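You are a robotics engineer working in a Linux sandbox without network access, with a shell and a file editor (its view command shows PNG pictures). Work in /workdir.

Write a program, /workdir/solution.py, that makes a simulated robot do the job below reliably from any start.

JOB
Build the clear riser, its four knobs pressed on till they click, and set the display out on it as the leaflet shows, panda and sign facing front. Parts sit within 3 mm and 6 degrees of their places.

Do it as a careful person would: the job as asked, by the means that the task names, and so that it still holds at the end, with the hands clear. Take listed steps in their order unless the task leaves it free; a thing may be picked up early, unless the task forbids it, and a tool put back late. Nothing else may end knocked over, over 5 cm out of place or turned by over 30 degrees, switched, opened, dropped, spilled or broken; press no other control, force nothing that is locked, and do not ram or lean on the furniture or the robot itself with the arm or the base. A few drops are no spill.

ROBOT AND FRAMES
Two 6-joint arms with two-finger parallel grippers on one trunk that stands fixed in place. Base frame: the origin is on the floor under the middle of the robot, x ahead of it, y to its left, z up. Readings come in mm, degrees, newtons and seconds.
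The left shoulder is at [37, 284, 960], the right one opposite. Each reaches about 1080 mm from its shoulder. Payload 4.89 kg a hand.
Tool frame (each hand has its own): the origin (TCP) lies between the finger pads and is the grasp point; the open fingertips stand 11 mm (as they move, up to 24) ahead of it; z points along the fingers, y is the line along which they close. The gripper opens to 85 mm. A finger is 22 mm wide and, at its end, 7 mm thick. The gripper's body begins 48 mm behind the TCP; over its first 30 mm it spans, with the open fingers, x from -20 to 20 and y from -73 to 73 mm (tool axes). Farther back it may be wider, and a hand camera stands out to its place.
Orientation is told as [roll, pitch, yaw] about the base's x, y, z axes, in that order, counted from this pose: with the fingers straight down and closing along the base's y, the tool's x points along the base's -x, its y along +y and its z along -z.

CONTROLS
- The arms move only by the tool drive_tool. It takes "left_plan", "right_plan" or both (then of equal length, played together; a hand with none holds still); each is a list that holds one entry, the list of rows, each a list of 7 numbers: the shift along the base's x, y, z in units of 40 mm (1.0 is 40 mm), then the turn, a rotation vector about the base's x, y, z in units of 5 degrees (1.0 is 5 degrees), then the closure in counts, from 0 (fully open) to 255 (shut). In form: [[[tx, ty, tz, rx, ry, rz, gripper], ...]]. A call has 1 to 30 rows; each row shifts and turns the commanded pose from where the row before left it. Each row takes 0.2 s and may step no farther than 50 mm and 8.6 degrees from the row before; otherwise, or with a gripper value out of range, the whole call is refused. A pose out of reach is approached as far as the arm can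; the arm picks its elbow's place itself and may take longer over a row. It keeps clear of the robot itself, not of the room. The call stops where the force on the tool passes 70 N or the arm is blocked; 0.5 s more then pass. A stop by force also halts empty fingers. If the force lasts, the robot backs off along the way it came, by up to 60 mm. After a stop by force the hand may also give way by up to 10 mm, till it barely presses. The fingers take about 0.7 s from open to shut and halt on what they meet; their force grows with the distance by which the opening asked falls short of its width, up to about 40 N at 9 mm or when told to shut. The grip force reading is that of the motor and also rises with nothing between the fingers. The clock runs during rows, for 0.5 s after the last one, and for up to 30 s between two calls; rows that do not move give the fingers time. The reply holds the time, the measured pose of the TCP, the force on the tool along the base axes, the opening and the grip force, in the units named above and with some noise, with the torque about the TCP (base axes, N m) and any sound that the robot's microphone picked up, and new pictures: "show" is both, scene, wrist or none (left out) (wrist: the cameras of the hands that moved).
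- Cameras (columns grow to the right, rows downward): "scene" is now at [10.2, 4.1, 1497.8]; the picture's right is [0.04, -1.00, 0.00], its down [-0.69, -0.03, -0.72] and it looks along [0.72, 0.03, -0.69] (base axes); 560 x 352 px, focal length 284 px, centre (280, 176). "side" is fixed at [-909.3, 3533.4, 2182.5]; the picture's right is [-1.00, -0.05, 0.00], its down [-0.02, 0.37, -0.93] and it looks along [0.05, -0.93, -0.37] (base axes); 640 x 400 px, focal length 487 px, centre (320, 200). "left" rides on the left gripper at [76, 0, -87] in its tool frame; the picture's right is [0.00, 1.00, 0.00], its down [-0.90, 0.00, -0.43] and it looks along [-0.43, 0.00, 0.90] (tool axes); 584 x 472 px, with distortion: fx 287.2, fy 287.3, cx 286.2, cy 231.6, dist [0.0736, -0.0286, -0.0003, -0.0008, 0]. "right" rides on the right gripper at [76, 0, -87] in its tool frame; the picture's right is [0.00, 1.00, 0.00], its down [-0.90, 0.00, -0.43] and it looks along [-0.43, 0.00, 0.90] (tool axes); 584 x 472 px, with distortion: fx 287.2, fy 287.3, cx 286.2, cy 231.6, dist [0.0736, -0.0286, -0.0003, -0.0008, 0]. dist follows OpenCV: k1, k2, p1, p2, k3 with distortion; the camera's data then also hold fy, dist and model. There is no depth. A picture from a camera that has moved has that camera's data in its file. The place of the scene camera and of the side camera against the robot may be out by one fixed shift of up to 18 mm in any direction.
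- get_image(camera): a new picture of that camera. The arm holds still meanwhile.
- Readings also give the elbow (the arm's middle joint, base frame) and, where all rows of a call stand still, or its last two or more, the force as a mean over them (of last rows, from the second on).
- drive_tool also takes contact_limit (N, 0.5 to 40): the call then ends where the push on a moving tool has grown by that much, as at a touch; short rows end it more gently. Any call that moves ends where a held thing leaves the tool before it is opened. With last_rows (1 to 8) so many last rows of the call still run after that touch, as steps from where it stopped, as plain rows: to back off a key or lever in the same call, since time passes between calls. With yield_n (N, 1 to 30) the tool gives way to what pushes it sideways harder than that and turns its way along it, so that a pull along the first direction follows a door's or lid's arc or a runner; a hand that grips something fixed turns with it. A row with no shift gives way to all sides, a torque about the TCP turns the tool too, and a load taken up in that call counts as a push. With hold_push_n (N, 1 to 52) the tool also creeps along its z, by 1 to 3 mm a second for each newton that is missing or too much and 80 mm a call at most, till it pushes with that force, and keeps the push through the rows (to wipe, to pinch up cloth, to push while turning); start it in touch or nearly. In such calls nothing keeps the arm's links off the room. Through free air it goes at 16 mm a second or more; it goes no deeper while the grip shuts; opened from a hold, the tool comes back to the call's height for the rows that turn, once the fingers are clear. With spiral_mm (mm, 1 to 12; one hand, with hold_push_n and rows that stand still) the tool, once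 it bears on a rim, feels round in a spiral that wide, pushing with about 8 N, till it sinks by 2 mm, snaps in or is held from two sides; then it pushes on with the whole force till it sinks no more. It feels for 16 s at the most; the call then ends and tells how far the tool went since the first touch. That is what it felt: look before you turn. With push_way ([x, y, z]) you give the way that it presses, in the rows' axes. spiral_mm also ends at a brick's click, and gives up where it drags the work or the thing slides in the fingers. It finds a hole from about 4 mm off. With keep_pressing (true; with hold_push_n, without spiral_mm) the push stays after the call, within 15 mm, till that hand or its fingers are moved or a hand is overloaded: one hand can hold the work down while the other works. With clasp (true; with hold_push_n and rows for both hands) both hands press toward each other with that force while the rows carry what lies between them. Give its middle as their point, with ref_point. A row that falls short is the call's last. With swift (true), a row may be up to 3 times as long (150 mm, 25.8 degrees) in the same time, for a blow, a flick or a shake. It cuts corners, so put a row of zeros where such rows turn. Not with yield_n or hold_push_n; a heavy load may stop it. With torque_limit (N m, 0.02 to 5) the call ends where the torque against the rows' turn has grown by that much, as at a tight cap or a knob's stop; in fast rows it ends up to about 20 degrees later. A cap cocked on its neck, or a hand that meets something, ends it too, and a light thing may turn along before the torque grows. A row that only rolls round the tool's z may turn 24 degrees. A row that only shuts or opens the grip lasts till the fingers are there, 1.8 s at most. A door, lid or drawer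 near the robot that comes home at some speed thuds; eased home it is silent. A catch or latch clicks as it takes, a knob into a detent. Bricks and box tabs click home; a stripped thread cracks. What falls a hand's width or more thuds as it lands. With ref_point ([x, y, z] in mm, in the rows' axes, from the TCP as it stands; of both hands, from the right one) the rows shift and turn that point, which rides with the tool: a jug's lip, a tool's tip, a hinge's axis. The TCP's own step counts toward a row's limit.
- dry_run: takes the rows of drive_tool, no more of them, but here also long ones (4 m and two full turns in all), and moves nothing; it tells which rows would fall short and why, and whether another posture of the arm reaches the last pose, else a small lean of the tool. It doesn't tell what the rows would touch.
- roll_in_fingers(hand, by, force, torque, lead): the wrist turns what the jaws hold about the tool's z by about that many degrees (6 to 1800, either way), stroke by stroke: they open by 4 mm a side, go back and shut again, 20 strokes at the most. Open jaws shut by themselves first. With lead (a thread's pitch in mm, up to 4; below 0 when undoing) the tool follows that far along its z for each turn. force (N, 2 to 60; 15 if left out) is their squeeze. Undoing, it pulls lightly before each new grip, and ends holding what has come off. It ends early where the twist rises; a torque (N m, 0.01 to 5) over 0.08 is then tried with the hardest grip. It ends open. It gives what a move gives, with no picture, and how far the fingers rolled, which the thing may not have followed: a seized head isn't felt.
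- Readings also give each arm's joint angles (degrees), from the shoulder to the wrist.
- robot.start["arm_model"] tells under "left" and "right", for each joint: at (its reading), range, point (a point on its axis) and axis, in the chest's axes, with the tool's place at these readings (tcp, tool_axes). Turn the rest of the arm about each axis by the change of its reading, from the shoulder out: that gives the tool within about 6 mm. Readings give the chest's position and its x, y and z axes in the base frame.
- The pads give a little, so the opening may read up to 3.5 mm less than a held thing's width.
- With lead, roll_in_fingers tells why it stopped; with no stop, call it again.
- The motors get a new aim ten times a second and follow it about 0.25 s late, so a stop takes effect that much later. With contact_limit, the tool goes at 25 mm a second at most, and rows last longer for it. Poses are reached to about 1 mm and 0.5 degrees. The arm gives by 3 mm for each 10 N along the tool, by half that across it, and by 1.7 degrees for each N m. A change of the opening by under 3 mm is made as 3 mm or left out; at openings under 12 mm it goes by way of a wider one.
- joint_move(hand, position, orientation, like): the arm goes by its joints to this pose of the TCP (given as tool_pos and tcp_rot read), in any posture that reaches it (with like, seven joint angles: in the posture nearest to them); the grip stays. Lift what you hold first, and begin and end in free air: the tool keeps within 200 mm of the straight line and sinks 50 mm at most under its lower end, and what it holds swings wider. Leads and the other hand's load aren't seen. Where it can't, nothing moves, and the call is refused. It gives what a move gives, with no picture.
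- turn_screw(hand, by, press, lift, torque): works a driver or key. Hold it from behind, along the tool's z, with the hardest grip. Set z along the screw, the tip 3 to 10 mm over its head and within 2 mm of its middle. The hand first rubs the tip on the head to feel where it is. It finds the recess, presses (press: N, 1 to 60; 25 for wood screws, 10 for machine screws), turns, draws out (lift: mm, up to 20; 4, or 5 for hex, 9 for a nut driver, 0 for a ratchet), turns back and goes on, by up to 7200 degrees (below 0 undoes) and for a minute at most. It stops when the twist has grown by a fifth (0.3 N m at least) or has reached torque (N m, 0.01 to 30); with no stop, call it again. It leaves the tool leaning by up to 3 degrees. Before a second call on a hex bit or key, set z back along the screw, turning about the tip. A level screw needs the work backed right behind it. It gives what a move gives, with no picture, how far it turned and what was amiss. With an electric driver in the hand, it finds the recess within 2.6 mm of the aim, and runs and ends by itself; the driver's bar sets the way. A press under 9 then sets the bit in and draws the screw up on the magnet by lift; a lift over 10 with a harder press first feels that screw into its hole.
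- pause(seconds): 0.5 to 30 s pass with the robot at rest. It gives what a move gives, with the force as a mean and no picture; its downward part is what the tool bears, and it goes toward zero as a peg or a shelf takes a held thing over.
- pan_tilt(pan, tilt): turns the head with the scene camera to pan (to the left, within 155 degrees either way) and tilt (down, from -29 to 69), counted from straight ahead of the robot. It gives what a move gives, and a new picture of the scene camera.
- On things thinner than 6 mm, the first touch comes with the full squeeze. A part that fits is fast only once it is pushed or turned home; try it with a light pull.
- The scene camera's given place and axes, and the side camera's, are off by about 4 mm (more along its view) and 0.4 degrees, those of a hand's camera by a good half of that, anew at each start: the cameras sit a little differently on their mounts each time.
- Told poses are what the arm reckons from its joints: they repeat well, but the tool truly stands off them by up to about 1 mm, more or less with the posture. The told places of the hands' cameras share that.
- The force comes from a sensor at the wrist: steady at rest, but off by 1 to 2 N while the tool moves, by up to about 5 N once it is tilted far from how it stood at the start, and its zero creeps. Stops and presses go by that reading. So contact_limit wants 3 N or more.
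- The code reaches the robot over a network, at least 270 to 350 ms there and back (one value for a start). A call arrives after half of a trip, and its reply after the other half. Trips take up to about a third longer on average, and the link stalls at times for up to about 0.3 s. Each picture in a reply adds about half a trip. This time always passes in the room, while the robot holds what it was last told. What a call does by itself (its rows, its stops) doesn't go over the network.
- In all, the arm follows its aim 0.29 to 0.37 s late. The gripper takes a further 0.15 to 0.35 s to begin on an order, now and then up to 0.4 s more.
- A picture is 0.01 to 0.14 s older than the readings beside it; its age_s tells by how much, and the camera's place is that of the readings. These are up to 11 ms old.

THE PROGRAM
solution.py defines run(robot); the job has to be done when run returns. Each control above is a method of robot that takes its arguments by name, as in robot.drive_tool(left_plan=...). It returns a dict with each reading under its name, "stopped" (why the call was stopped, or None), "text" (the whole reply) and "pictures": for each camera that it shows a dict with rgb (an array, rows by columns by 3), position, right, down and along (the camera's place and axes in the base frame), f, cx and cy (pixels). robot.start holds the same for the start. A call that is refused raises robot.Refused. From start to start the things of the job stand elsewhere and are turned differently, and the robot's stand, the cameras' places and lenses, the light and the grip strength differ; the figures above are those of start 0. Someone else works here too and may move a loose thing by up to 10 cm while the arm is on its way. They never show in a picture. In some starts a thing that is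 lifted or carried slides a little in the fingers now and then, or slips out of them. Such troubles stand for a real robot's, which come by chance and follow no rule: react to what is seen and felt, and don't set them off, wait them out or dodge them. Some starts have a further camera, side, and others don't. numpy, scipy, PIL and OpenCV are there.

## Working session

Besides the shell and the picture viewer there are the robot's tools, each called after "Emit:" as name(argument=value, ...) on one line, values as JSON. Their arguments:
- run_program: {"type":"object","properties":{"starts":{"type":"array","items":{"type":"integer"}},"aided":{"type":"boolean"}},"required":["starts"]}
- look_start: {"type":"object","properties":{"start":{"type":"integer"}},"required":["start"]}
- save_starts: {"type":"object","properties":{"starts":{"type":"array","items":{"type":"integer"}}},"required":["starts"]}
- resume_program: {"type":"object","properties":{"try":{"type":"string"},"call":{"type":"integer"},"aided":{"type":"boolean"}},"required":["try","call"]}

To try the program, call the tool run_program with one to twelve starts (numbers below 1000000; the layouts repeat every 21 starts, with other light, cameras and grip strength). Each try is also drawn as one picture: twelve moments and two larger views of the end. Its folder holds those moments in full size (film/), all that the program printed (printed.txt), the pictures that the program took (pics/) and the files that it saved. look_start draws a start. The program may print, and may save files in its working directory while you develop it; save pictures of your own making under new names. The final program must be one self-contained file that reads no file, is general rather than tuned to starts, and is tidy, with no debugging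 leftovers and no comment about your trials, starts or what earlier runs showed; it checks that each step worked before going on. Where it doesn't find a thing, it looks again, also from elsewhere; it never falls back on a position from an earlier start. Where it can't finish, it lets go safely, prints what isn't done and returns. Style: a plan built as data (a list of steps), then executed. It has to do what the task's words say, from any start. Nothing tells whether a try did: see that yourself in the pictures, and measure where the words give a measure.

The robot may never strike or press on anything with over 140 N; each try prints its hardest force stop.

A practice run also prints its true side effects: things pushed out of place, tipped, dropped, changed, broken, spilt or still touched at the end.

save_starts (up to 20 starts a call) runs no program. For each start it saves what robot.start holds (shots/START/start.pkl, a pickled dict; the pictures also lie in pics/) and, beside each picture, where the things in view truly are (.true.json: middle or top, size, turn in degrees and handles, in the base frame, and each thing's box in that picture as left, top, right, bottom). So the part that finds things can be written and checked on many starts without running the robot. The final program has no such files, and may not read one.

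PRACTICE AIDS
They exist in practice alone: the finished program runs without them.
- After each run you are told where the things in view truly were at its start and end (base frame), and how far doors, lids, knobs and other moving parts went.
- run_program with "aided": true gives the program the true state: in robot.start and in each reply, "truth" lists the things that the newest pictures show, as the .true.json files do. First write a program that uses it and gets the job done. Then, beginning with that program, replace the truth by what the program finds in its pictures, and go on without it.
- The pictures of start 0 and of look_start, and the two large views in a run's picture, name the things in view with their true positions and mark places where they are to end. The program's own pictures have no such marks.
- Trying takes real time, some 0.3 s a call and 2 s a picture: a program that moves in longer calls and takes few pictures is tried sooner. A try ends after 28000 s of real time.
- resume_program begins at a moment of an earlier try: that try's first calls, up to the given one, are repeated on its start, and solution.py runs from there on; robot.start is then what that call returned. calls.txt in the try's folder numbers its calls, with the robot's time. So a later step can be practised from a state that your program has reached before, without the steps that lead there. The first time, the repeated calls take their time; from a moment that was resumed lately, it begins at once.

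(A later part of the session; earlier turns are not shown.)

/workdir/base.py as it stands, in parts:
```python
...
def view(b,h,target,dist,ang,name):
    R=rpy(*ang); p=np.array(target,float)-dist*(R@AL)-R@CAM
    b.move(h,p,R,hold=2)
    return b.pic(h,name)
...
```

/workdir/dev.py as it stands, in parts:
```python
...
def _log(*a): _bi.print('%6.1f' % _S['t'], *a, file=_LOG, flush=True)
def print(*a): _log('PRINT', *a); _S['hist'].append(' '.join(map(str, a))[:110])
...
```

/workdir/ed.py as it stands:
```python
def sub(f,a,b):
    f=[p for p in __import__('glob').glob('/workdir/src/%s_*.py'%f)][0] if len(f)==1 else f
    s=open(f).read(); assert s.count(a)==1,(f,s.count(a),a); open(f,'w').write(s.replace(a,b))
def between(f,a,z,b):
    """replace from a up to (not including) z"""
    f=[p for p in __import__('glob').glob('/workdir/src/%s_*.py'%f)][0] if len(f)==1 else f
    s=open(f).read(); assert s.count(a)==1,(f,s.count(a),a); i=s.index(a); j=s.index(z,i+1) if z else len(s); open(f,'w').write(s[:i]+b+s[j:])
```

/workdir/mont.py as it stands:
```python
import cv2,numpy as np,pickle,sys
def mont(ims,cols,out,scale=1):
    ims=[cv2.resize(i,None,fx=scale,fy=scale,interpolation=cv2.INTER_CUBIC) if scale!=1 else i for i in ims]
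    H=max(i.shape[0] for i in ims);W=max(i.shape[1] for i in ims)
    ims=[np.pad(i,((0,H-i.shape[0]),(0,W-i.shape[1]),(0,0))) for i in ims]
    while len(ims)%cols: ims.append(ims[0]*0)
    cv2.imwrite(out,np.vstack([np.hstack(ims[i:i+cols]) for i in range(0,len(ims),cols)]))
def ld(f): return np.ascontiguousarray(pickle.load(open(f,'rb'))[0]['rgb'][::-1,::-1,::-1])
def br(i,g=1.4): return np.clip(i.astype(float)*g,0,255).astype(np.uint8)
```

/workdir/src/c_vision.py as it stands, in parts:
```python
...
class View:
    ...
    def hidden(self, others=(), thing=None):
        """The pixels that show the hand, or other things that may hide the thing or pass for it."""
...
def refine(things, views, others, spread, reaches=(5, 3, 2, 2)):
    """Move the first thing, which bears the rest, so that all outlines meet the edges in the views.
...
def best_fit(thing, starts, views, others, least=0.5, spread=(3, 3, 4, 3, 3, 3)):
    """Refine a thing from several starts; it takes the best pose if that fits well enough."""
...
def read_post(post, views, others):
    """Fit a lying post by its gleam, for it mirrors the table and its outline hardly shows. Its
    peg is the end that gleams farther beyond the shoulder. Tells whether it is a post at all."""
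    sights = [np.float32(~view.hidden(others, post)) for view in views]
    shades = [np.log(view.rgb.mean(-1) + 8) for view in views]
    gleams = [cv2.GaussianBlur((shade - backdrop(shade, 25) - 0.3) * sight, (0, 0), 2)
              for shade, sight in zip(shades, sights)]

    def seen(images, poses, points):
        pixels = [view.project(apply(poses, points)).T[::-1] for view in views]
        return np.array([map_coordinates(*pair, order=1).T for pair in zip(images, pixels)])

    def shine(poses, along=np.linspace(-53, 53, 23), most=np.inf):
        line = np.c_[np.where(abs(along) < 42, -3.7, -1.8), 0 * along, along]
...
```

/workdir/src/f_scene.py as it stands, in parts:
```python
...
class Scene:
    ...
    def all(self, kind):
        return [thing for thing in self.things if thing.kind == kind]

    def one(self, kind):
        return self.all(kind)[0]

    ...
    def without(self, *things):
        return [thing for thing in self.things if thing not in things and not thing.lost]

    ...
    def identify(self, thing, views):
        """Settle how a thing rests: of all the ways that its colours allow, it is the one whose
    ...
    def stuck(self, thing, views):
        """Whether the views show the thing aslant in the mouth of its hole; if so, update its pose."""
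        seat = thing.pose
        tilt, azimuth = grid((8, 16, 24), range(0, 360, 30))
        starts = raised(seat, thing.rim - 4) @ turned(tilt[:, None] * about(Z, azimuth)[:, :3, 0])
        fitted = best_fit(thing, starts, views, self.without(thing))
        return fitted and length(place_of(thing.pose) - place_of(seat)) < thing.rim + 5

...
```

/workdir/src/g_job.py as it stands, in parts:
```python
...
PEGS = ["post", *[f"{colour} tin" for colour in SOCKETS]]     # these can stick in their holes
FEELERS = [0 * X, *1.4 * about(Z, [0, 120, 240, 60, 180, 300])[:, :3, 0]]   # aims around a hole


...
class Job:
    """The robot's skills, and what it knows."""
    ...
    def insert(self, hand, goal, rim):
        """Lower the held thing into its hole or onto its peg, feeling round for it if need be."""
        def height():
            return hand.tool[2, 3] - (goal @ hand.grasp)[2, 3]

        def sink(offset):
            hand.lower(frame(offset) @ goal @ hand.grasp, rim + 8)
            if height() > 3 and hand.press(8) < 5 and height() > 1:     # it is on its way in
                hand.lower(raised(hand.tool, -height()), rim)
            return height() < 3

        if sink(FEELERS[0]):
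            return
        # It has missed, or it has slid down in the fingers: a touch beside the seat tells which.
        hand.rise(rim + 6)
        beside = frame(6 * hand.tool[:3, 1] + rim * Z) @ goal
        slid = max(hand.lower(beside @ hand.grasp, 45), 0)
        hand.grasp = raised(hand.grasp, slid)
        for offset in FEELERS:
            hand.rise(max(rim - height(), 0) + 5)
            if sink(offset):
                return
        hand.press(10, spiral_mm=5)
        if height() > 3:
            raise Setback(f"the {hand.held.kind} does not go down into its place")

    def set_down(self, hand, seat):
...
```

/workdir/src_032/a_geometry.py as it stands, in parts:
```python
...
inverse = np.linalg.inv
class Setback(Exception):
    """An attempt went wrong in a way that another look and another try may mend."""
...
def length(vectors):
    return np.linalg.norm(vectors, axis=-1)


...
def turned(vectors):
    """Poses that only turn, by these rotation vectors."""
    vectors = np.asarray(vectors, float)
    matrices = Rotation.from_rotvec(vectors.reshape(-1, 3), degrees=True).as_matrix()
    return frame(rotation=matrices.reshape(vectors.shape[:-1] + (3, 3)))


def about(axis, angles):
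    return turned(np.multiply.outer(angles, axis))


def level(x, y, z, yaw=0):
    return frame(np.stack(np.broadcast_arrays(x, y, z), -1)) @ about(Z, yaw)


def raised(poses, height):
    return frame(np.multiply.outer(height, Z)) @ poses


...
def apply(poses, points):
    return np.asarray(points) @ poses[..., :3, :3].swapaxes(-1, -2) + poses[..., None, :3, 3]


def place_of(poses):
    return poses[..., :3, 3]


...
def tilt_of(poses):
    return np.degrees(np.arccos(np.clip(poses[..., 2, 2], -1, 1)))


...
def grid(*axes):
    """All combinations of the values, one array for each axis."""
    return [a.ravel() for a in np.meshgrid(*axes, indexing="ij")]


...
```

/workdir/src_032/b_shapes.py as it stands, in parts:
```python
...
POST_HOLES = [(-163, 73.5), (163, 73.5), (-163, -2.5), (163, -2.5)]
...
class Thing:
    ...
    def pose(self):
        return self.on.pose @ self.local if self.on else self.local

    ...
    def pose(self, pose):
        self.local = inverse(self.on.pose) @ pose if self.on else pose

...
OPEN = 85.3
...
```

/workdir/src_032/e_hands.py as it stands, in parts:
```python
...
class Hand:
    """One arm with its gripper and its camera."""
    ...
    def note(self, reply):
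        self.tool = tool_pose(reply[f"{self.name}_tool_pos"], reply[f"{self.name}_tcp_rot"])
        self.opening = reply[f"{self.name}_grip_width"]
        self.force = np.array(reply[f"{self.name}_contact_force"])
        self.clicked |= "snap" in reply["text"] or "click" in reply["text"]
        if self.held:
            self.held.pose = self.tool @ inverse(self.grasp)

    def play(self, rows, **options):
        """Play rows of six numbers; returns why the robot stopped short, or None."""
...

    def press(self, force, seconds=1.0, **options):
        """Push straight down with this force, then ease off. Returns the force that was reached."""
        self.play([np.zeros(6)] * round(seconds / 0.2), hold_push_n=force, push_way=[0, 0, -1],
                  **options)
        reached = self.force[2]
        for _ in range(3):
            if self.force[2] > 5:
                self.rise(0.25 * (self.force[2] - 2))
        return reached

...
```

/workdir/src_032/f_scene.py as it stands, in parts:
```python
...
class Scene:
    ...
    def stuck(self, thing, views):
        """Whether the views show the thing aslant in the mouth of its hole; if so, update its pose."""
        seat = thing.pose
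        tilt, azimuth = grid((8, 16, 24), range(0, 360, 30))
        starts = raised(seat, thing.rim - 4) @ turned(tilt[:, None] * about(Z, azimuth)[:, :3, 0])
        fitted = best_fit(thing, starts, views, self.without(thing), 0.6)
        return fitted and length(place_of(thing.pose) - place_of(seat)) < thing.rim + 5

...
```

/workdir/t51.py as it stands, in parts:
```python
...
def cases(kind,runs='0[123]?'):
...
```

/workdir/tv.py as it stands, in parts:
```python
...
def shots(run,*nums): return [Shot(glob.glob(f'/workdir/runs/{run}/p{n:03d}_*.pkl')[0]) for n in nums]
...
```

```bash
cd /workdir && cat t51.py; cat base.py | head -60; python - <<'E'
from t51 import *
C=cases('post'); print(len(C))
for c in C: print(c[0],c[1][0],c[2],c[3],np.round(c[4]),c[5])
E
```

```text
"""test set for identify"""
from tv import *
import re
def cases(kind,runs='0[123]?'):
    out=[]
    for d in sorted(glob.glob(f'runs/{runs}_start*')):
        try: L=open(d+'/log.txt').read().split('\n')
        except Exception: continue
        pics=[]
        for l in L:
            m=re.search(r'look (p\d+_\w+)',l)
            if m: pics.append(m[1])
            m=re.search(r'identify %s (\w+) (.*?) \[(.*?)\] (\S+) (.*)'%kind,l)
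            if m and all('examine' in p for p in pics[-4:]) and len(pics)>3:
                tl=re.search(r'tilt \S+/(\d+)',m[5]); out.append((d[5:],[int(p[1:4]) for p in pics[-4:]],m[1],m[2],np.array(m[3].split(),float),int(tl[1]) if tl else None))
    return out
if __name__=='__main__':
    C=cases('truffle'); print(len(C))
    for c in C:
        if c[5]!=0 or c[3]!='upright': print(c)
import numpy as np, cv2, pickle
from scipy.spatial.transform import Rotation as Rot
R0=np.diag([-1.,1.,-1.])
def rpy(r,p,y): return Rot.from_euler('xyz',[r,p,y],degrees=True).as_matrix()@R0
def torpy(R): return Rot.from_matrix(R@R0).as_euler('xyz',degrees=True)
def rz(a): return Rot.from_euler('z',a,degrees=True).as_matrix()
CAM=np.array([76,0,-87.]); AL=np.array([-.4295,0,.903])
class Bot:
    def __init__(s,robot):
        s.r=robot; s.last=robot.start; s.grip={'left':0,'right':0}; s.T={}
        s.cmd={h:s.pose(h) for h in s.grip}; s.note(robot.start)
    def note(s,r):
        s.truth=r.get('truth') or []
    def find(s,name): return [t for t in s.truth if name in t['name']]
    def pose(s,h):
        return np.array(s.last[h+'_tool_pos'],float), rpy(*s.last[h+'_tcp_rot'])
    def moves(s,goals,step=45,ang=8,hold=0,**kw):
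        d={};n=1
        for h,(p,R) in goals.items():
            p0,Ra=s.cmd[h]; p=p0 if p is None else np.array(p,float); R=Ra if R is None else R
            rv=Rot.from_matrix(R@Ra.T).as_rotvec(degrees=True)
            n=max(n,int(np.ceil(max(np.linalg.norm(p-p0)/step,np.linalg.norm(rv)/ang))))
            d[h]=(p-p0,rv); s.cmd[h]=(p,R)
        rows={h:[list(a/n/40)+list(b/n/5)+[s.grip[h]]]*n+[[0]*6+[s.grip[h]]]*hold for h,(a,b) in d.items()}
        for i in range(0,n+hold,30):
            s.last=s.r.drive_tool(**{h+'_plan':[r[i:i+30]] for h,r in rows.items()},**kw)
            if s.last['stopped']:
                for h in d: s.cmd[h]=s.pose(h)
                break
        s.note(s.last)
        return s.last
    def move(s,h,p=None,R=None,grip=None,**kw):
        if grip is not None: s.grip[h]=grip
        return s.moves({h:(p,R)},**kw)
    def pic(s,c,name=None):
        r=s.r.get_image(camera=c); s.note(r)
        p=r['pictures'][c]
        if name: pickle.dump((p,r.get('truth'),{k:v for k,v in s.last.items() if k!='pictures'}),open(name+'.pkl','wb'))
        return p
def view(b,h,target,dist,ang,name):
    R=rpy(*ang); p=np.array(target,float)-dist*(R@AL)-R@CAM
    b.move(h,p,R,hold=2)
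    return b.pic(h,name)
def brief(b,h,tag=''):
    r=b.last;p,R=b.pose(h);c,C=b.cmd[h]
    print(tag,h[0],r['t'],r[h+'_tool_pos'],'err',(p-c).round(1).tolist(),Rot.from_matrix(R@C.T).as_rotvec(degrees=True).round(1).tolist(),'F',r[h+'_contact_force'],'T',r[h+'_wrist_torque'],'w',r[h+'_grip_width'],r[h+'_grasp_force'],(r['stopped'] or '')[:70],{k:v for k,v in r.items() if 'sound' in k or 'hear' in k} or '')
def survey(b):
    for i,(l,r,pitch) in enumerate([((620,480,1080),(620,-80,1080),0),((830,420,1080),(830,-200,1080),-8),((700,150,1080),(720,-450,1080),-3)]):
        b.moves({'left':(l,rpy(0,pitch,0)),'right':(r,rpy(0,pitch,0))},hold=1)
        b.pic('left',f's{i}l');b.pic('right',f's{i}r')
91
021_start0 38 True lying 0 [1061.  350.  748.] 90
021_start10 36 False lying 0 [1037.  214.  748.] 90
021_start10 40 False lying 0 [1037.  214.  748.] 90
021_start10 44 False lying 0 [1037.  214.  748.] 90
021_start10 54 False lying 0 [1037.  225.  748.] 90
021_start10 58 False lying 0 [1037.  225.  748.] 90
021_start10 62 False lying 0 [1037.  225.  748.] 90
021_start10 68 False lying 0 [ 746. -240.  748.] 90
021_start10 72 True lying 0 [ 724. -304.  748.] 90
021_start13 66 True lying 0 [1061.  196.  747.] 0
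021_start16 41 False lying 0 [1014.   76.  748.] 0
021_start16 45 True lying 0 [1030.  233.  748.] 0
021_start2 36 True lying 0 [1056.  207.  748.] 0
021_start2 47 True lying 0 [1064.   80.  748.] 106
021_start6 38 True lying 0 [1018.  509.  765.] 0
021_start7 36 True lying 0 [1060.   76.  761.] 0
021_start9 36 False lying 0 [1042.  272.  748.] 90
021_start9 40 True lying 0 [1048.  331.  763.] 90
023_start11 53 True lying 0 [1027.  188.  748.] 90
023_start15 41 True lying 0 [898. 355. 748.] 90
023_start15 53 True lying 0 [884. 449. 748.] 90
023_start15 57 False lying 0 [ 777. -114.  766.] 75
023_start15 64 False lying 0 [564. -56. 740.] 75
023_start15 68 False lying 0 [ 786. -227.  766.] 75
023_start15 72 False lying 0 [681. -66. 758.] 75
023_start15 82 False lying 0 [1049.  142.  748.] 0
023_start15 86 False lying 0 [681.   2. 740.] 75
023_start15 90 False lying 0 [670.   9. 740.] 75
023_start15 96 False lying 0 [790. -43. 768.] 75
023_start15 100 False lying 0 [644. 151. 742.] 75
023_start15 104 False lying 0 [ 687. -257.  752.] 75
023_start15 112 False lying 0 [596. 201. 740.] 0
023_start15 116 False lying 0 [644. 107. 741.] 0
023_start15 122 False lying 0 [709. 306. 748.] 0
023_start15 128 False lying 0 [ 656. -250.  752.] 75
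023_start15 132 False lying 0 [ 657. -234.  748.] 75
023_start15 138 False lying 0 [596. 149. 742.] 75
023_start15 142 False lying 0 [644. 269. 742.] 0
023_start15 148 False lying 0 [596. 107. 742.] 75
023_start23 37 False lying 0 [1058.  157.  744.] 0
023_start23 41 False lying 0 [1061.  127.  744.] 0
023_start23 45 False lying 0 [1066.   46.  744.] 68
023_start23 55 False lying 0 [639. -50. 742.] 68
023_start23 59 False lying 0 [639.  12. 742.] 68
023_start23 63 False lying 0 [ 667. -194.  740.] 68
023_start23 69 False lying 0 [722. 122. 752.] 68
023_start23 75 False lying 0 [678. -46. 754.] 68
023_start23 79 False lying 0 [ 607. -120.  744.] 68
023_start23 85 False lying 0 [1087. -288.  748.] 68
023_start23 89 False lying 0 [586. 130. 752.] 68
023_start23 95 False lying 0 [592.  13. 742.] 68
023_start23 99 False lying 0 [843. 222. 748.] 68
023_start23 107 False lying 0 [ 982. -284.  752.] 68
023_start23 113 False lying 0 [712.  53. 748.] 68
024_start59 54 True lying 0 [1014.  336.  745.] 90
029_start86 44 False lying 0 [ 680. -195.  741.] 90
029_start86 54 False lying 0 [ 670. -130.  741.] 90
029_start86 58 True lying 0 [ 738. -239.  742.] 90
035_start1 45 False lying 0 [712.  30. 768.] 90
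035_start1 49 False lying 0 [641. 169. 742.] 90
035_start1 53 False lying 0 [640. 100. 742.] 90
035_start1 63 False lying 0 [1225.   86.  748.] 0
035_start1 67 False lying 0 [1195.   88.  748.] 0
035_start1 71 False lying 0 [ 560. -107.  741.] 90
035_start1 79 False lying 0 [ 711. -152.  779.] 90
035_start1 87 False lying 0 [582. -51. 746.] 90
035_start1 93 False lying 0 [ 864. -279.  748.] 0
035_start1 97 False lying 0 [ 867. -248.  744.] 0
035_start1 101 False lying 0 [ 796. -260.  752.] 0
035_start1 107 False lying 0 [588.  52. 752.] 90
035_start1 111 False lying 0 [589.  56. 752.] 90
035_start1 115 False lying 0 [864.  58. 768.] 90
035_start1 121 False lying 0 [877. 180. 748.] 0
035_start4 46 False lying 0 [1096.  237.  776.] 0
035_start4 50 False lying 0 [559. -61. 740.] 20
035_start4 54 False lying 0 [1095.  609.  748.] 0
035_start4 62 False lying 0 [ 823. -138.  773.] 20
035_start4 66 False lying 0 [624. -52. 740.] 20
035_start4 70 False lying 0 [ 752. -104.  754.] 24
035_start4 76 False lying 0 [638.  36. 767.] 24
035_start4 80 False lying 0 [643. 215. 741.] 0
035_start4 84 False lying 0 [638.  11. 767.] 24
035_start4 90 False lying 0 [713. 198. 754.] 0
035_start4 94 False lying 0 [671. 178. 748.] 0
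035_start4 100 False lying 0 [668.  -1. 748.] 24
035_start4 104 False lying 0 [675.  15. 772.] 24
035_start4 110 False lying 0 [590. 177. 752.] 24
035_start4 114 False lying 0 [ 899. -101.  766.] 90
035_start4 120 False lying 0 [605. 139. 777.] 0
035_start4 126 False lying 0 [1050.  430.  748.] 0
035_start4 130 False lying 0 [1058.  264.  748.] 0
```

```bash
cd /workdir && cat tv.py | head -70; cat sh.py; python sh.py 035_start4 34 35 36 37 38 114 115 116 117
```

```text
"""offline helpers"""
import glob,pickle,time,sys
for _f in sorted(glob.glob('/workdir/src/[a-z]_*.py')): exec(compile(open(_f).read(),_f,'exec'))
from mont import mont,br
np.set_printoptions(precision=1,suppress=True,linewidth=190)
def toolof(r,h): return frame(r[h+'_tool_pos'],Rotation.from_euler('xyz',r[h+'_tcp_rot'],degrees=True).as_matrix()@np.diag([-1.,1,-1]))
def load(f,h,lens):
    p,T,r=pickle.load(open(f,'rb'))
    if h+'_tool_pos' in r: v=View(p,lens,toolof(r,h),r[h+'_grip_width'])
    else:
        v=View(p,lens,None,85); v.tool=v.told@inverse(frame((76,0,-87),np.array([[0,1,0],[-.903,0,-.4295],[-.4295,0,.903]]).T))
    v.truth=T or []; v.hand=h; v.name=f; return v
def survey_views(d,pat='s[012]'):
    L={'left':Lens(),'right':Lens()}; V=[]
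    for h in L:
        vs=[load(f,h,L[h]) for f in sorted(glob.glob(f'{d}/{pat}{h[0]}.pkl'))]; L[h].grey=balance(vs); V+=vs
    return V,L
def draw(v,things,g=1.3,k=1,hid=False):
    im=br(v.picture['rgb'][...,::-1],g).copy()
    if hid: m=v.hidden(); im[m&~(cv2.erode(m.astype(np.uint8),np.ones((3,3)))>0)]=(255,0,255)
    if k!=1: im=cv2.resize(im,None,fx=k,fy=k,interpolation=cv2.INTER_CUBIC)
    for t in things:
        P=contour(v,[t])[0]
        for u in ((v.project(P)+.5)*k-.5).round().astype(int):
            if 0<=u[0]<im.shape[1] and 0<=u[1]<im.shape[0]: im[u[1],u[0]]=(255,255,0)
    return im[::-1,::-1].copy()
def crop(v,t,size=200,g=1.4,things=None,kmax=5):
    uv=v.project(apply(t.pose,t.shape.points)); m=(uv.max(0)+uv.min(0))/2; k=min(kmax,(size-10)/(np.ptp(uv,axis=0).max()+10)); c=size/2
    im=br(cv2.warpAffine(v.picture['rgb'][...,::-1],np.array([[-k,0,c+k*m[0]],[0,-k,c+k*m[1]]]),(size,size),flags=cv2.INTER_CUBIC),g).copy()
    for o in things or [t]:
        P=contour(v,[o])[0]
        for p in (c-k*(v.project(P)-m)).round().astype(int):
            if 0<=p.min() and p.max()<size: im[p[1],p[0]]=(255,255,0)
    return im
DIRS=sorted(glob.glob('/workdir/runs/005_start*')+glob.glob('/workdir/runs/007_start*'),key=lambda d:int(d.split('start')[1])%21)
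class Shot:
    def __init__(s,f):
        d=pickle.load(open(f,'rb')); s.__dict__.update(d); s.name=f
        d['picture']['rgb']=cv2.imdecode(d['picture']['rgb'],1)
        s.view=View(d['picture'],Lens(d['error'],d['grey']),d['tool'],d['opening'])
        s.scene=Scene(); s.scene.sides=d['sides']
        T=[Thing(k,p,lost=l) for k,p,o,r,l,pl in d['things']]
        for t,e in zip(T,d['things']): t.attach(T[e[2]] if e[2] is not None else None); t.rim,t.measured=e[5][:2] if e[5] else (0,False)
        s.scene.things=s.things=T; s.held=T[d['held']] if d['held'] is not None else None
def shots(run,*nums): return [Shot(glob.glob(f'/workdir/runs/{run}/p{n:03d}_*.pkl')[0]) for n in nums]
def sheet(S,cols=3,out='v/a.png',k=1,marks=True,g=1.3):
    ims=[]
    for s in S:
        im=draw(s.view,[t for t in s.things if not t.lost] if marks else [],g=g,k=k); cv2.putText(im,s.name.split('runs/')[1][:-4],(4,14),0,.45,(0,255,255)); ims.append(im)
    mont(ims,cols,out)
from tv import *
a=sys.argv[1:]; marks='-n' not in a; a=[x for x in a if x!='-n']
S=shots(a[0],*map(int,a[1:])); sheet(S,min(len(S),3 if len(S)!=4 else 2),marks=marks)
```

View /workdir/v/a.png

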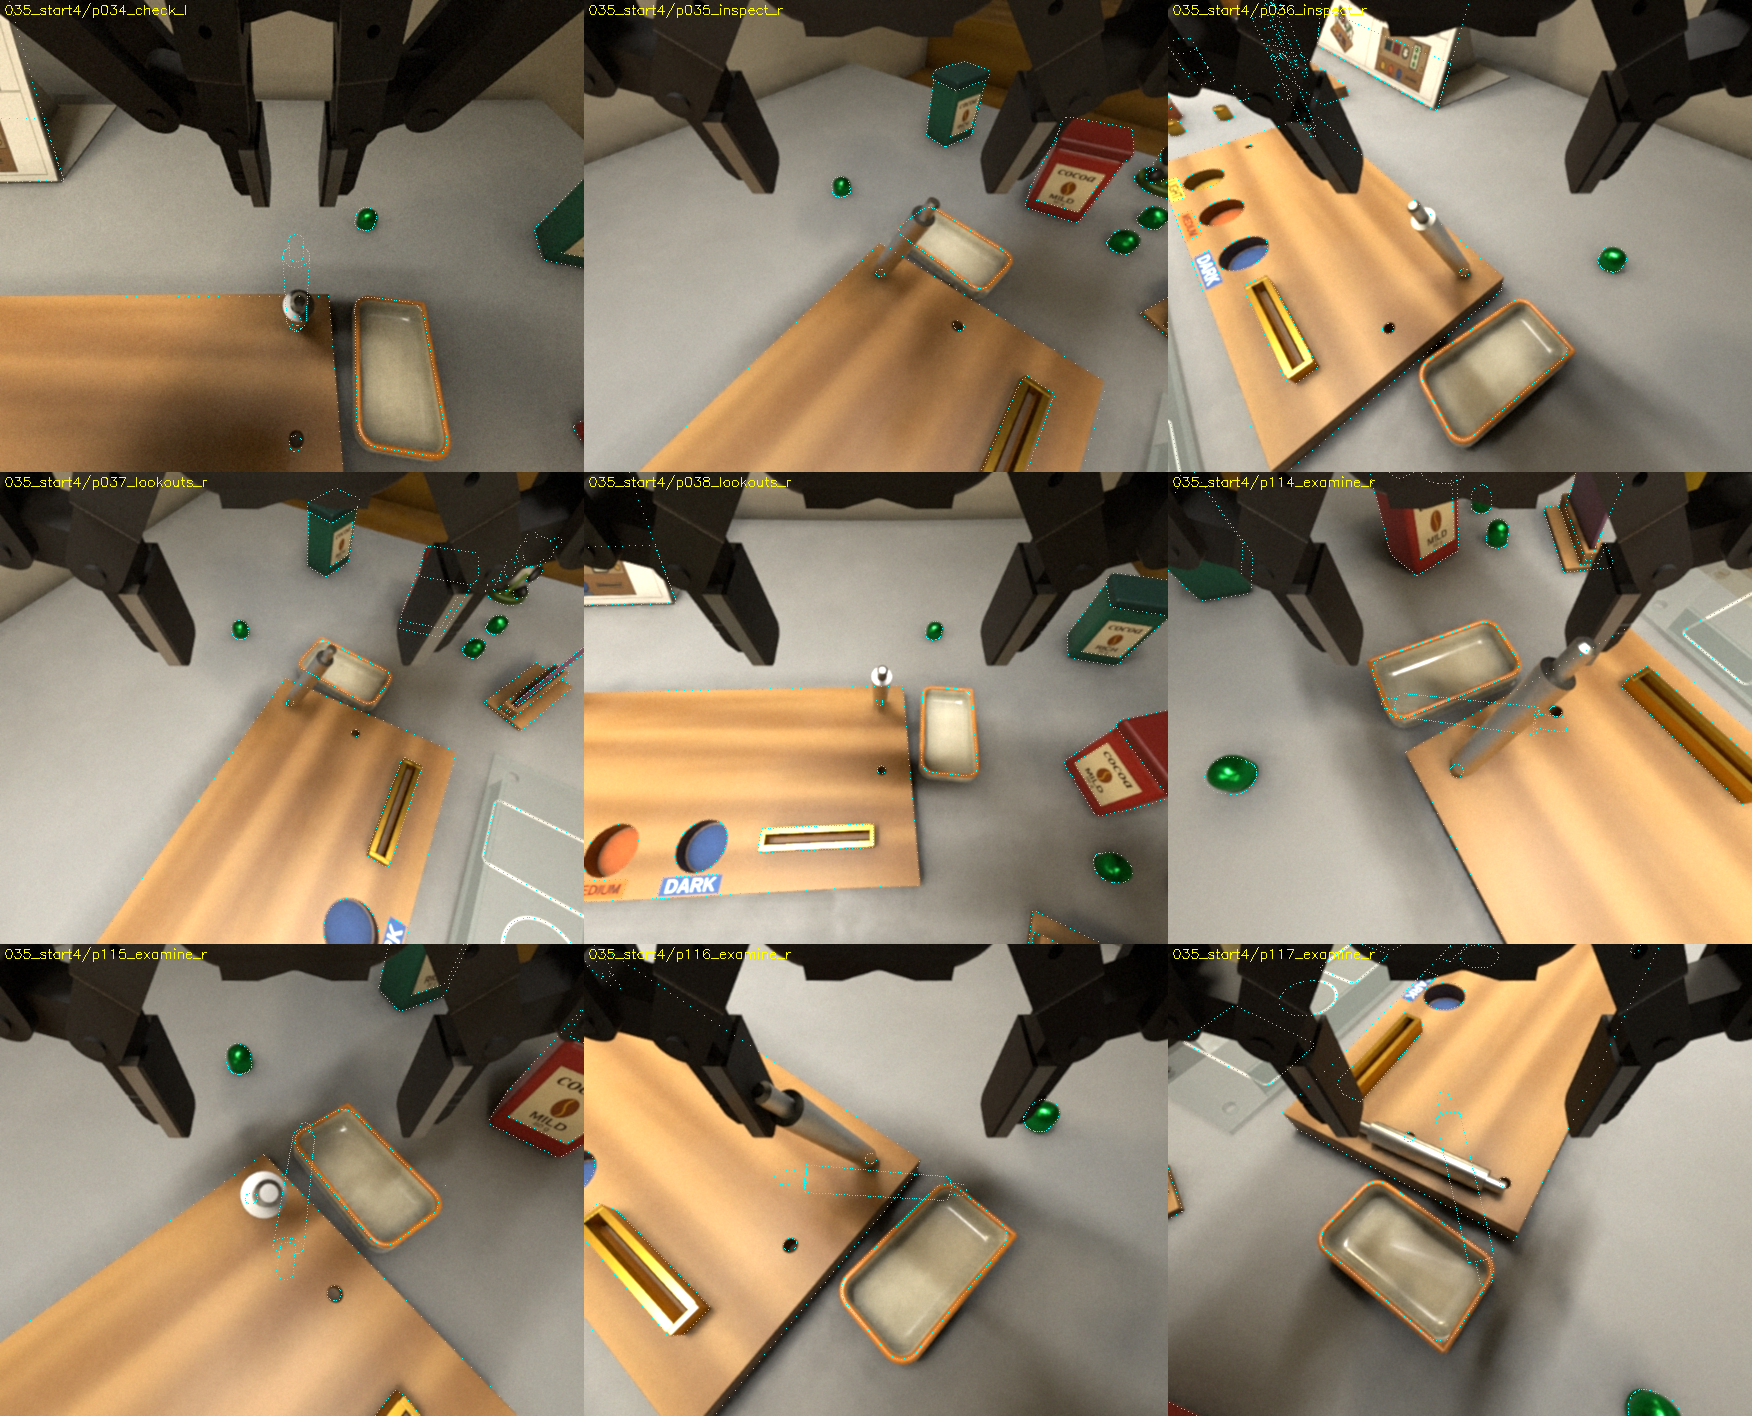

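```bash
cd /workdir && grep spiral_mm runs/035_start4/log.txt runs/033_start11[479]/log.txt | cut -c1-420; awk '/p036_inspect/,/p037/' runs/035_start4/log.txt | grep refine | sort -k7 -n -r | head -5; python - <<'E'
from tv import *
for n in (33,34,35):
    s=shots('035_start4',n)[0]
    print(n,[(t['centre'],t.get('tilt'),t['yaw']) for t in s.truth if 'post' in t['name'] or 'plinth' in t['name']])
E
```

```text
runs/035_start4/log.txt: 314.7   #130 l 5 d [0. 0. 0.] g 246 {'hold_push_n': 10, 'spiral_mm': 5} -> [875.6, 277.4, 820.9] F [0.9, 0.6, 1.5] w 14.8 29.4 the left tool went since the first touch: [-0.6, 3.8, -13.0] | stopped in row 5: it sank and bears again, or is held from two sides; the commanded pose is now the measured one
runs/035_start4/log.txt: 436.2   #191 l 5 d [0. 0. 0.] g 246 {'hold_push_n': 10, 'spiral_mm': 5} -> [880.8, -47.4, 825.7] F [-0.1, 0.6, 1.9] w 14.8 28.6 the left tool went since the first touch: [-0.9, 3.5, -12.7] | stopped in row 5: it sank and bears again, or is held from two sides; the commanded pose is now the measured one
runs/033_start114/log.txt: 352.3   #130 l 5 d [0. 0. 0.] g 246 {'hold_push_n': 10, 'spiral_mm': 5} -> [800.1, 297.5, 820.6] F [0.4, -0.1, 1.0] w 14.7 32.9 the left tool went since the first touch: [-2.4, 1.6, -13.1] | stopped in row 5: it sank and bears again, or is held from two sides; the commanded pose is now the measured one
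runs/033_start117/log.txt: 379.1   #137 l 5 d [0. 0. 0.] g 246 {'hold_push_n': 10, 'spiral_mm': 5} -> [799.0, -150.6, 825.8] F [0.3, -1.0, 0.6] w 14.8 36.9 the left tool went since the first touch: [0.0, -0.3, -12.1] | stopped in row 5: it sank and bears again, or is held from two sides; the commanded pose is now the measured one
runs/033_start119/log.txt: 271.3   #94 l 5 d [0. 0. 0.] g 246 {'hold_push_n': 10, 'spiral_mm': 5} -> [876.3, 212.0, 822.0] F [-0.3, 0.8, 0.4] w 14.7 39.1 the left tool went since the first touch: [-3.0, -2.4, -0.2] | stopped in row 5: it sank and bears again, or is held from two sides; the commanded pose is now the measured one
runs/033_start119/log.txt: 368.4   #132 l 5 d [0. 0. 0.] g 246 {'hold_push_n': 10, 'spiral_mm': 5} -> [800.2, 213.0, 821.7] F [-0.2, 0.2, 1.8] w 14.7 39.0 the left tool went since the first touch: [-2.6, -0.8, -13.1] | stopped in row 5: it sank and bears again, or is held from two sides; the commanded pose is now the measured one
 457.6   refine post n 87 share 0.36 change [0.1 6.  3.2] [ 4.8  2.  -0.4] err [-0.4 -3.8  1. ] yaw -0.0 tilt 24.0/20
 457.6   refine post n 77 share 0.34 change [ 2.  -0.3 -1.1] [-3.9  2.2  9.1] err [ 0.5  6.1 -2.9] yaw -0.0 tilt 22.8/20
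 457.6   refine post n 67 share 0.29 change [-0.2  7.9  1. ] [ 5.9  0.  -3.3] err [  2.6 -12.1  -3.2] yaw -0.0 tilt 28.4/20
 457.6   refine post n 63 share 0.28 change [-0.9 -5.   0.2] [-1.   1.1 -1.6] err [ 3.6 13.2 -2.1] yaw 0.0 tilt 24.0/20
 457.6   refine post n 60 share 0.24 change [-3.1  1.8  3.6] [ 1.4 -0.1  0. ] err [ 1.6 -3.   3.9] yaw 0.0 tilt 16.6/20
33 [([804.0, 113.0, 756.0], 0, -89.0), ([947.0, 544.0, 801.0], 0, -88.0), ([949.0, 496.0, 801.0], 0, -88.0), ([881.0, -49.0, 866.0], 0, -167.0), ([874.0, 277.0, 803.0], 0, -104.0)]
34 [([806.0, 113.0, 756.0], 0, -89.0), ([947.0, 544.0, 801.0], 0, -88.0), ([949.0, 496.0, 801.0], 0, -88.0), ([864.0, -49.0, 810.0], 20, -120.0), ([875.0, 278.0, 803.0], 0, -104.0)]
35 [([806.0, 113.0, 756.0], 0, -89.0), ([947.0, 544.0, 801.0], 0, -88.0), ([949.0, 496.0, 801.0], 0, -88.0), ([864.0, -49.0, 810.0], 20, -120.0), ([875.0, 278.0, 803.0], 0, -104.0)]
```

```bash
cd /workdir && grep -n "^19[0-3]\b\|^ *19[0-3]" runs/035_start4/calls.txt | cut -c1-200; cat > solution.py <<'E'
def run(robot):
    def show(tag):
        T = robot.get_image(camera='scene').get('truth') or []
        print(tag, [(t['centre'], t.get('tilt')) for t in T if 'plinth' in t['name'] or 'post' in t['name'] and t['centre'][1] < 100])
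    show('before')
    for i in range(2): 
        r = robot.drive_tool(left_plan=[[[0,0,0,0,0,0,246]]]); 
    r = robot.drive_tool(left_plan=[[[0,0,0,0,0,0,190]]*4]); print(r['left_contact_force'], r['left_grip_width'], r['left_tool_pos'])
    show('open')
    for i in range(3):
        r = robot.drive_tool(left_plan=[[[0,0,.5,0,0,0,190]]]); print(r['left_contact_force'], r['left_tool_pos'])
        show('up')
E
```

```text
190:190 430.2 s drive_tool
191:191 436.2 s drive_tool
192:192 438.4 s drive_tool
193:193 440.5 s drive_tool
```

Emit:
resume_program(try="035_start4", call=191, aided=true)

```text
start 4: the program ran to its end; ended at 447 s after 11 calls; force stops 0; side effects: none; picture: runs/036_start4/film.png
truly, at the start (base frame, mm): riser plinth middle [884.0, 151.0, 756.0], turned -85.0 degrees; riser post middle [947.0, 544.0, 801.0], turned -88.0 degrees; riser post middle [949.0, 496.0, 801.0], turned -88.0 degrees; riser post middle [950.0, 448.0, 801.0], turned -88.0 degrees; riser post middle [952.0, 400.0, 801.0], turned -88.0 degrees; clear riser deck middle [683.0, 71.0, 755.0], turned -92.0 degrees; small cocoa tub middle [972.0, -314.0, 784.0], turned 75.0 degrees; small cocoa tub middle [801.0, -259.0, 784.0], turned 12.0 degrees; panda ornament middle [717.0, -374.0, 780.0], turned -178.0 degrees; oblong sweet dish middle [852.0, -119.0, 750.0], turned 84.0 degrees; foil truffle middle [715.0, -293.0, 750.0], turned -11.0 degrees; foil truffle middle [730.0, -238.0, 750.0], turned -97.0 degrees; roast sample tin middle [952.0, 662.0, 771.0], turned 32.0 degrees; roast sample tin middle [730.0, 471.0, 771.0], turned 39.0 degrees; roast sample tin middle [800.0, 601.0, 771.0], turned -165.0 degrees; cocoa sign middle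 [661.0, -201.0, 776.0], turned -115.0 degrees
truly, at the end (base frame, mm): riser plinth middle [805.0, 112.0, 756.0], turned -89.0 degrees; riser post middle [947.0, 544.0, 801.0], turned -88.0 degrees; riser post middle [882.0, -49.0, 803.0], turned -175.0 degrees; riser post middle [875.0, 277.0, 803.0], turned -104.0 degrees; clear riser deck middle [622.0, 72.0, 755.0], turned -90.0 degrees; small cocoa tub middle [972.0, -314.0, 784.0], turned 75.0 degrees; small cocoa tub middle [801.0, -259.0, 784.0], turned 12.0 degrees; panda ornament middle [717.0, -374.0, 780.0], turned -178.0 degrees; oblong sweet dish middle [852.0, -119.0, 750.0], turned 84.0 degrees; foil truffle middle [1003.0, -121.0, 750.0], turned 87.0 degrees; foil truffle middle [715.0, -293.0, 750.0], turned -11.0 degrees; foil truffle middle [730.0, -238.0, 750.0], turned -97.0 degrees; roast sample tin middle [952.0, 662.0, 771.0], turned 32.0 degrees; roast sample tin middle [730.0, 471.0, 771.0], turned 39.0 degrees; roast sample tin middle [800.0, 601.0, 771.0], turned -165.0 degrees; cocoa sign middle [661.0, -201.0, 776.0], turned -115.0 degrees
before [([804.0, 113.0, 756.0], 0), ([883.0, -47.0, 804.0], 3)]
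[-0.2, 0.7, 0.8] 21.7 [880.7, -47.4, 825.7]
open [([805.0, 112.0, 756.0], 0), ([882.0, -49.0, 804.0], 1)]
[-0.7, 1.0, 0.4] [880.8, -47.6, 846.1]
up [([805.0, 112.0, 756.0], 0), ([882.0, -49.0, 803.0], 0)]
[-0.5, 0.3, -0.1] [880.7, -47.4, 865.9]
up [([805.0, 112.0, 756.0], 0), ([882.0, -49.0, 803.0], 0)]
[-0.5, 1.2, 0.0] [881.1, -47.5, 885.5]
up [([805.0, 112.0, 756.0], 0), ([882.0, -49.0, 803.0], 0)]
```

```bash
cd /workdir && python - <<'E'
from ed import *
sub('g','''FEELERS = [0 * X, *1.4 * about(Z, [0, 120, 240, 60, 180, 300])[:, :3, 0]]   # aims around a hole
''','''# Aims at a hole and then, in two rings, around it.
FEELERS = [radius * about(Z, angle)[:3, 0] for radius, count in ((0, 1), (1.4, 6), (2.7, 12))
           for angle in np.arange(count) * 360 / count]
''')
sub('g','''        hand.press(10, spiral_mm=5)
        if height() > 3:
            raise Setback(f"the {hand.held.kind} does not go down into its place")
''','''        raise Setback(f"the {hand.held.kind} does not go down into its place")
''')
sub('e','''    def press(self, force, seconds=1.0, **options):''','''    def press(self, force, seconds=1.0):''')
sub('e','''push_way=[0, 0, -1],
                  **options)''','''push_way=[0, 0, -1])''')
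E
cat drop.py; cat > t62.py <<'E'
from tv import *
for run,n in (('035_start4',(35,36)),('034_start112',(2,3)),('034_start112',(4,5))):
  for tilts,step in (((8,16,24),30),((8,12,16,20,24),15),((8,14,20,26),20)):
    S=shots(run,*n); sc=S[-1].scene; V=[s.view for s in S]
    T=max((t for t in S[-1].truth if 'post' in t['name']),key=lambda t:t.get('tilt',0))
    t=min(sc.all('post'),key=lambda t:length(t.centre-T['centre'])); t.lost=False
    pl=sc.one('plinth'); seat=min((pl.pose@level(*a,7) for a in POST_HOLES),key=lambda p:length(place_of(p)-T['centre'])); t.pose=seat
    tilt,az=grid(tilts,range(0,360,step)); st=raised(seat,9)@turned(tilt[:,None]*about(Z,az)[:,:3,0])
    t0=time.time(); R=[]
    for t.pose in st: R.append((*refine([t],V,sc.without(t),(3,3,4,3,3,3),(8,5,3,2)),t.centre-T['centre'],tilt_of(t.pose)))
    R.sort(key=lambda r:-r[0]); print(run,S[0].name[-20:],len(st),T.get('tilt'),'%.1fs'%(time.time()-t0),[(int(r[0]),round(float(r[1]),2),r[2].round(1).tolist(),round(float(r[3]))) for r in R[:2]])
E
python t62.py
```

```text
# ---- test only: fumble on purpose, to practise the recovery; carry on after a failure
_FUMBLED = set(); _rng = np.random.default_rng(int(_time.time() * 1000) % 100000 + _os.getpid()); _S['budget'] = 1700
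_FUMBLE = dict(post=.15, sign=.7, tin=.35, deck=.15, knob=.3, tub=.45, dish=.6, panda=.7, truffle=.35)
_go = Hand.go
def _fumble(hand, poses, stride=30):
    t = hand.held
    if t and np.all(stride == 20) and t not in _FUMBLED:
        _FUMBLED.add(t)
        if _rng.random() < _FUMBLE.get(t.kind.split()[-1], 0):
            rows = hand.rows(poses, stride); k = int(min(_rng.integers(1, 12), len(rows) - 4)); c = lambda w: int(np.clip(round((OPEN - w) / 0.335), 0, 255))
            plan = [[*map(float, r), c(hand.asked if i < k else hand.opening + 8)] for i, r in enumerate(rows[:k + 5])]
            hand.note(hand.robot.drive_tool(**{hand.name + '_plan': [plan]})); _log('FUMBLE', t.kind, 'row', k, place_of(t.pose))
            hand.play([np.zeros(6)] * 4)
    _go(hand, poses, stride)
Hand.go = _fumble
def _run(robot):
    job = Job(robot)
    for step in PLAN:
        try: job.attempt(step)
        except RuntimeError: raise
        except Exception as f:
            print('FAILED', step.title, repr(f)[:70])
            if not isinstance(f, Failure): _log(_tb.format_exc()[-700:])
            job.give_up(); job.scene.things = [t for t in job.scene.things if not (t.lost and t.kind in PORTABLE)]
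            if 'post' in step.title and 'knob' not in step.title: return
035_start4 4/p035_inspect_r.pkl 36 20 1.9s [(203, 0.89, [0.5, -0.3, -0.5], 21), (95, 0.4, [1.9, -7.4, -4.6], 28)]
035_start4 4/p035_inspect_r.pkl 120 20 6.6s [(203, 0.89, [0.5, -0.3, -0.5], 21), (202, 0.89, [0.5, -0.4, -0.6], 21)]
035_start4 4/p035_inspect_r.pkl 72 20 4.1s [(202, 0.89, [0.5, -0.4, -0.6], 21), (98, 0.43, [0.7, 4.7, -1.6], 22)]
034_start112 2/p002_inspect_l.pkl 36 15 2.1s [(156, 0.64, [-0.2, 0.5, 2.6], 15), (154, 0.62, [1.1, 0.4, 5.2], 15)]
034_start112 2/p002_inspect_l.pkl 120 15 7.0s [(208, 0.82, [0.0, -0.6, -0.3], 15), (206, 0.81, [0.0, -0.7, -0.3], 15)]
034_start112 2/p002_inspect_l.pkl 72 15 4.3s [(207, 0.81, [0.0, -0.6, -0.3], 15), (152, 0.61, [1.3, 0.6, 6.4], 15)]
034_start112 2/p004_inspect_l.pkl 36 15 2.2s [(145, 0.6, [-0.5, 0.4, 3.3], 15), (141, 0.58, [1.5, 0.8, 7.5], 15)]
034_start112 2/p004_inspect_l.pkl 120 15 7.1s [(202, 0.82, [0.0, -0.9, -0.5], 15), (201, 0.82, [0.0, -0.9, -0.5], 15)]
034_start112 2/p004_inspect_l.pkl 72 15 4.3s [(200, 0.82, [0.0, -0.9, -0.4], 15), (149, 0.62, [1.3, 0.6, 7.3], 16)]
```

```bash
cd /workdir && python - <<'E'
from ed import *
sub('f','grid((8, 16, 24), range(0, 360, 30))','grid(range(8, 25, 4), range(0, 360, 15))')
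sub('f','fitted = best_fit(thing, starts, views, self.without(thing))','fitted = best_fit(thing, starts, views, self.without(thing), 0.6)')
E
cat > droppost.py <<'E'


# ---- test only: let each post fall over the plinth, find it again and stand it in its hole
_FUMBLED = set(); _rng = np.random.default_rng(int(_time.time() * 1000) % 100000 + _os.getpid()); _S['budget'] = 1700
_go = Hand.go
def _fumble(hand, poses, stride=30):
    t = hand.held
    if t and t.kind == 'post' and np.all(stride == 20) and t not in _FUMBLED:
        _FUMBLED.add(t)
        rows = hand.rows(poses, stride); P = _S['job'].scene.one('plinth').pose
        at = place_of(hand.tool) + np.cumsum(np.array(rows)[:, :3] * 40, 0)
        over = np.nonzero((abs(apply(inverse(P), at)[:, :2]) < (200, 105)).all(1))[0]
        k = int(min(_rng.choice(over), len(rows) - 3)); c = lambda w: int(np.clip(round((OPEN - w) / 0.335), 0, 255))
        plan = [[*map(float, r), c(hand.asked if i < k - 2 else hand.opening + 8)] for i, r in enumerate(rows[:k + 3])]
        for i in range(-(-len(plan) % 30), len(plan), 30):
            hand.note(hand.robot.drive_tool(**{hand.name + '_plan': [plan[max(i, 0):i + 30]]}))
        _log('FUMBLE', t.kind, 'row', k, place_of(t.pose))
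        hand.play([np.zeros(6)] * 4)
    _go(hand, poses, stride)
Hand.go = _fumble
PLAN = PLAN[:[s.title for s in PLAN].index("stand the sign in its slot")] + PLAN[-1:]
_lookouts = Job.lookouts
Job.lookouts = lambda self, last: islice(_lookouts(self, last), 2)
E
cat > t63.py <<'E'
"""read_post regression"""
from t51 import *
from multiprocessing import Pool
def one(c):
    try: S=shots(c[0],*c[1])
    except Exception as e: return None
    sc=S[-1].scene; V=[s.view for s in S]; t=min(sc.all('post'),key=lambda t:length(t.centre-c[4])-1e3*(not t.rim))
    T=[o for s in S for o in s.truth if 'post' in o['name'] and 'block' not in o['name'] and o.get('tilt',0)>45]
    c0=t.centre; t0=time.time(); ok=sc.identify(t,V)
    e=T and min((t.centre-o['centre'] for o in T),key=length); e0=T and min(length(c0-o['centre']) for o in T)
    near=T and e0<30
    if not (ok or near): return None
    return '%-12s %3d on %-6s %s | %s | start off %s err %s axis %s %.1fs'%(c[0],c[1][0],t.on and t.on.kind,T and T[-1]['tilt'],ok,T and round(e0),T and e.round(1),t.pose[:3,2].round(2).tolist(),time.time()-t0)
C=cases('post',*sys.argv[1:])
with Pool(2) as p:
    for r in p.imap(one,C): r and print(r,flush=True)
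E
python t63.py; sed -i 's/np.log(view.rgb.mean(-1) + 8)/np.log(view.rgb[..., 2] + 8)/' src/c_vision.py; echo BLUE; python t63.py
```

```text
021_start9    36 on None   90 | True | start off 8 err [-1.5 -0.1  0.5] axis [-0.03, -1.0, -0.0] 0.5s
021_start9    40 on None   90 | True | start off 5 err [-1.5  0.1  0.5] axis [-0.04, -1.0, -0.0] 0.5s
023_start11   53 on None   90 | True | start off 3 err [-1.3  1.5 -0.5] axis [-0.65, -0.76, -0.0] 0.6s
023_start15   41 on None   90 | True | start off 2 err [-0.1  0.2 -0.5] axis [-0.98, 0.21, 0.0] 0.7s
023_start15   53 on None   90 | True | start off 3 err [ 0.6  0.4 -0.5] axis [-0.04, -1.0, -0.0] 0.7s
023_start15   57 on None   75 | False | start off 11 err [ 1.  -2.7  4.5] axis [0.06, -1.0, -0.07] 0.7s
023_start15   68 on None   75 | False | start off 12 err [ 2.3 -2.3  8.5] axis [-0.08, 1.0, -0.0] 0.7s
024_start59   54 on None   90 | True | start off 17 err [-0.2 -0.2 -1.8] axis [0.13, -0.99, 0.02] 0.6s
029_start86   58 on None   90 | True | start off 12 err [ 0.5 -0.7  3. ] axis [0.84, -0.51, 0.15] 0.6s
035_start1    45 on plinth 90 | False | start off 4 err [-11.8  -0.9   0.5] axis [0.99, 0.17, 0.0] 0.8s
BLUE
021_start9    36 on None   90 | True | start off 8 err [-0.8 -0.   0.5] axis [-0.03, -1.0, -0.0] 0.6s
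021_start9    40 on None   90 | True | start off 5 err [-1.5  0.1  0.5] axis [-0.04, -1.0, -0.0] 0.6s
023_start11   53 on None   90 | True | start off 3 err [-1.3  1.5 -0.5] axis [-0.65, -0.76, -0.0] 0.6s
023_start15   41 on None   90 | True | start off 2 err [-0.1  0.2 -0.5] axis [-0.98, 0.21, 0.0] 0.6s
023_start15   53 on None   90 | True | start off 3 err [ 0.6  0.4 -0.5] axis [-0.04, -1.0, -0.0] 0.6s
023_start15   57 on None   75 | True | start off 11 err [ 0.9 -1.4  4.7] axis [-0.06, 0.99, 0.09] 0.6s
023_start15   68 on None   75 | True | start off 12 err [ 1.5 -1.6  5.5] axis [-0.06, 0.99, 0.09] 0.6s
024_start59   54 on None   90 | True | start off 17 err [-1.  -0.3 -0.7] axis [0.12, -0.99, 0.02] 0.6s
029_start86   58 on None   90 | True | start off 12 err [ 1.  -0.2  0.2] axis [0.87, -0.5, 0.03] 0.5s
035_start1    45 on plinth 90 | True | start off 4 err [-0.9  0.9  0.5] axis [-0.99, -0.17, -0.0] 0.7s
```

```bash
cd /workdir && grep -n "np.log(view" src/c_vision.py && grep -n "FEELERS\|spiral" src/*.py && grep -n "range(8, 25" src/f_scene.py && ls droppost.py && ls -d runs/03[5-9]* && python - <<'E'
from ed import *
sub('c','''    sights = [np.float32(~view.hidden(others, post)) for view in views]
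    shades = [np.log(view.rgb[..., 2] + 8) for view in views]
''','''    sights = [np.float32(~view.hidden(others, post)) for view in views]
    shades = [np.log(view.rgb[..., 2] + 8) for view in views]       # in blue, wood is dark
''')
E
./build.sh dev droppost
```

```text
398:    shades = [np.log(view.rgb[..., 2] + 8) for view in views]
src/g_job.py:12:FEELERS = [radius * about(Z, angle)[:3, 0] for radius, count in ((0, 1), (1.4, 6), (2.7, 12))
src/g_job.py:257:        if sink(FEELERS[0]):
src/g_job.py:264:        for offset in FEELERS:
147:        tilt, azimuth = grid(range(8, 25, 4), range(0, 360, 15))
droppost.py
runs/035_start1
runs/035_start2
runs/035_start3
runs/035_start4
runs/036_start4
2183 lines
```

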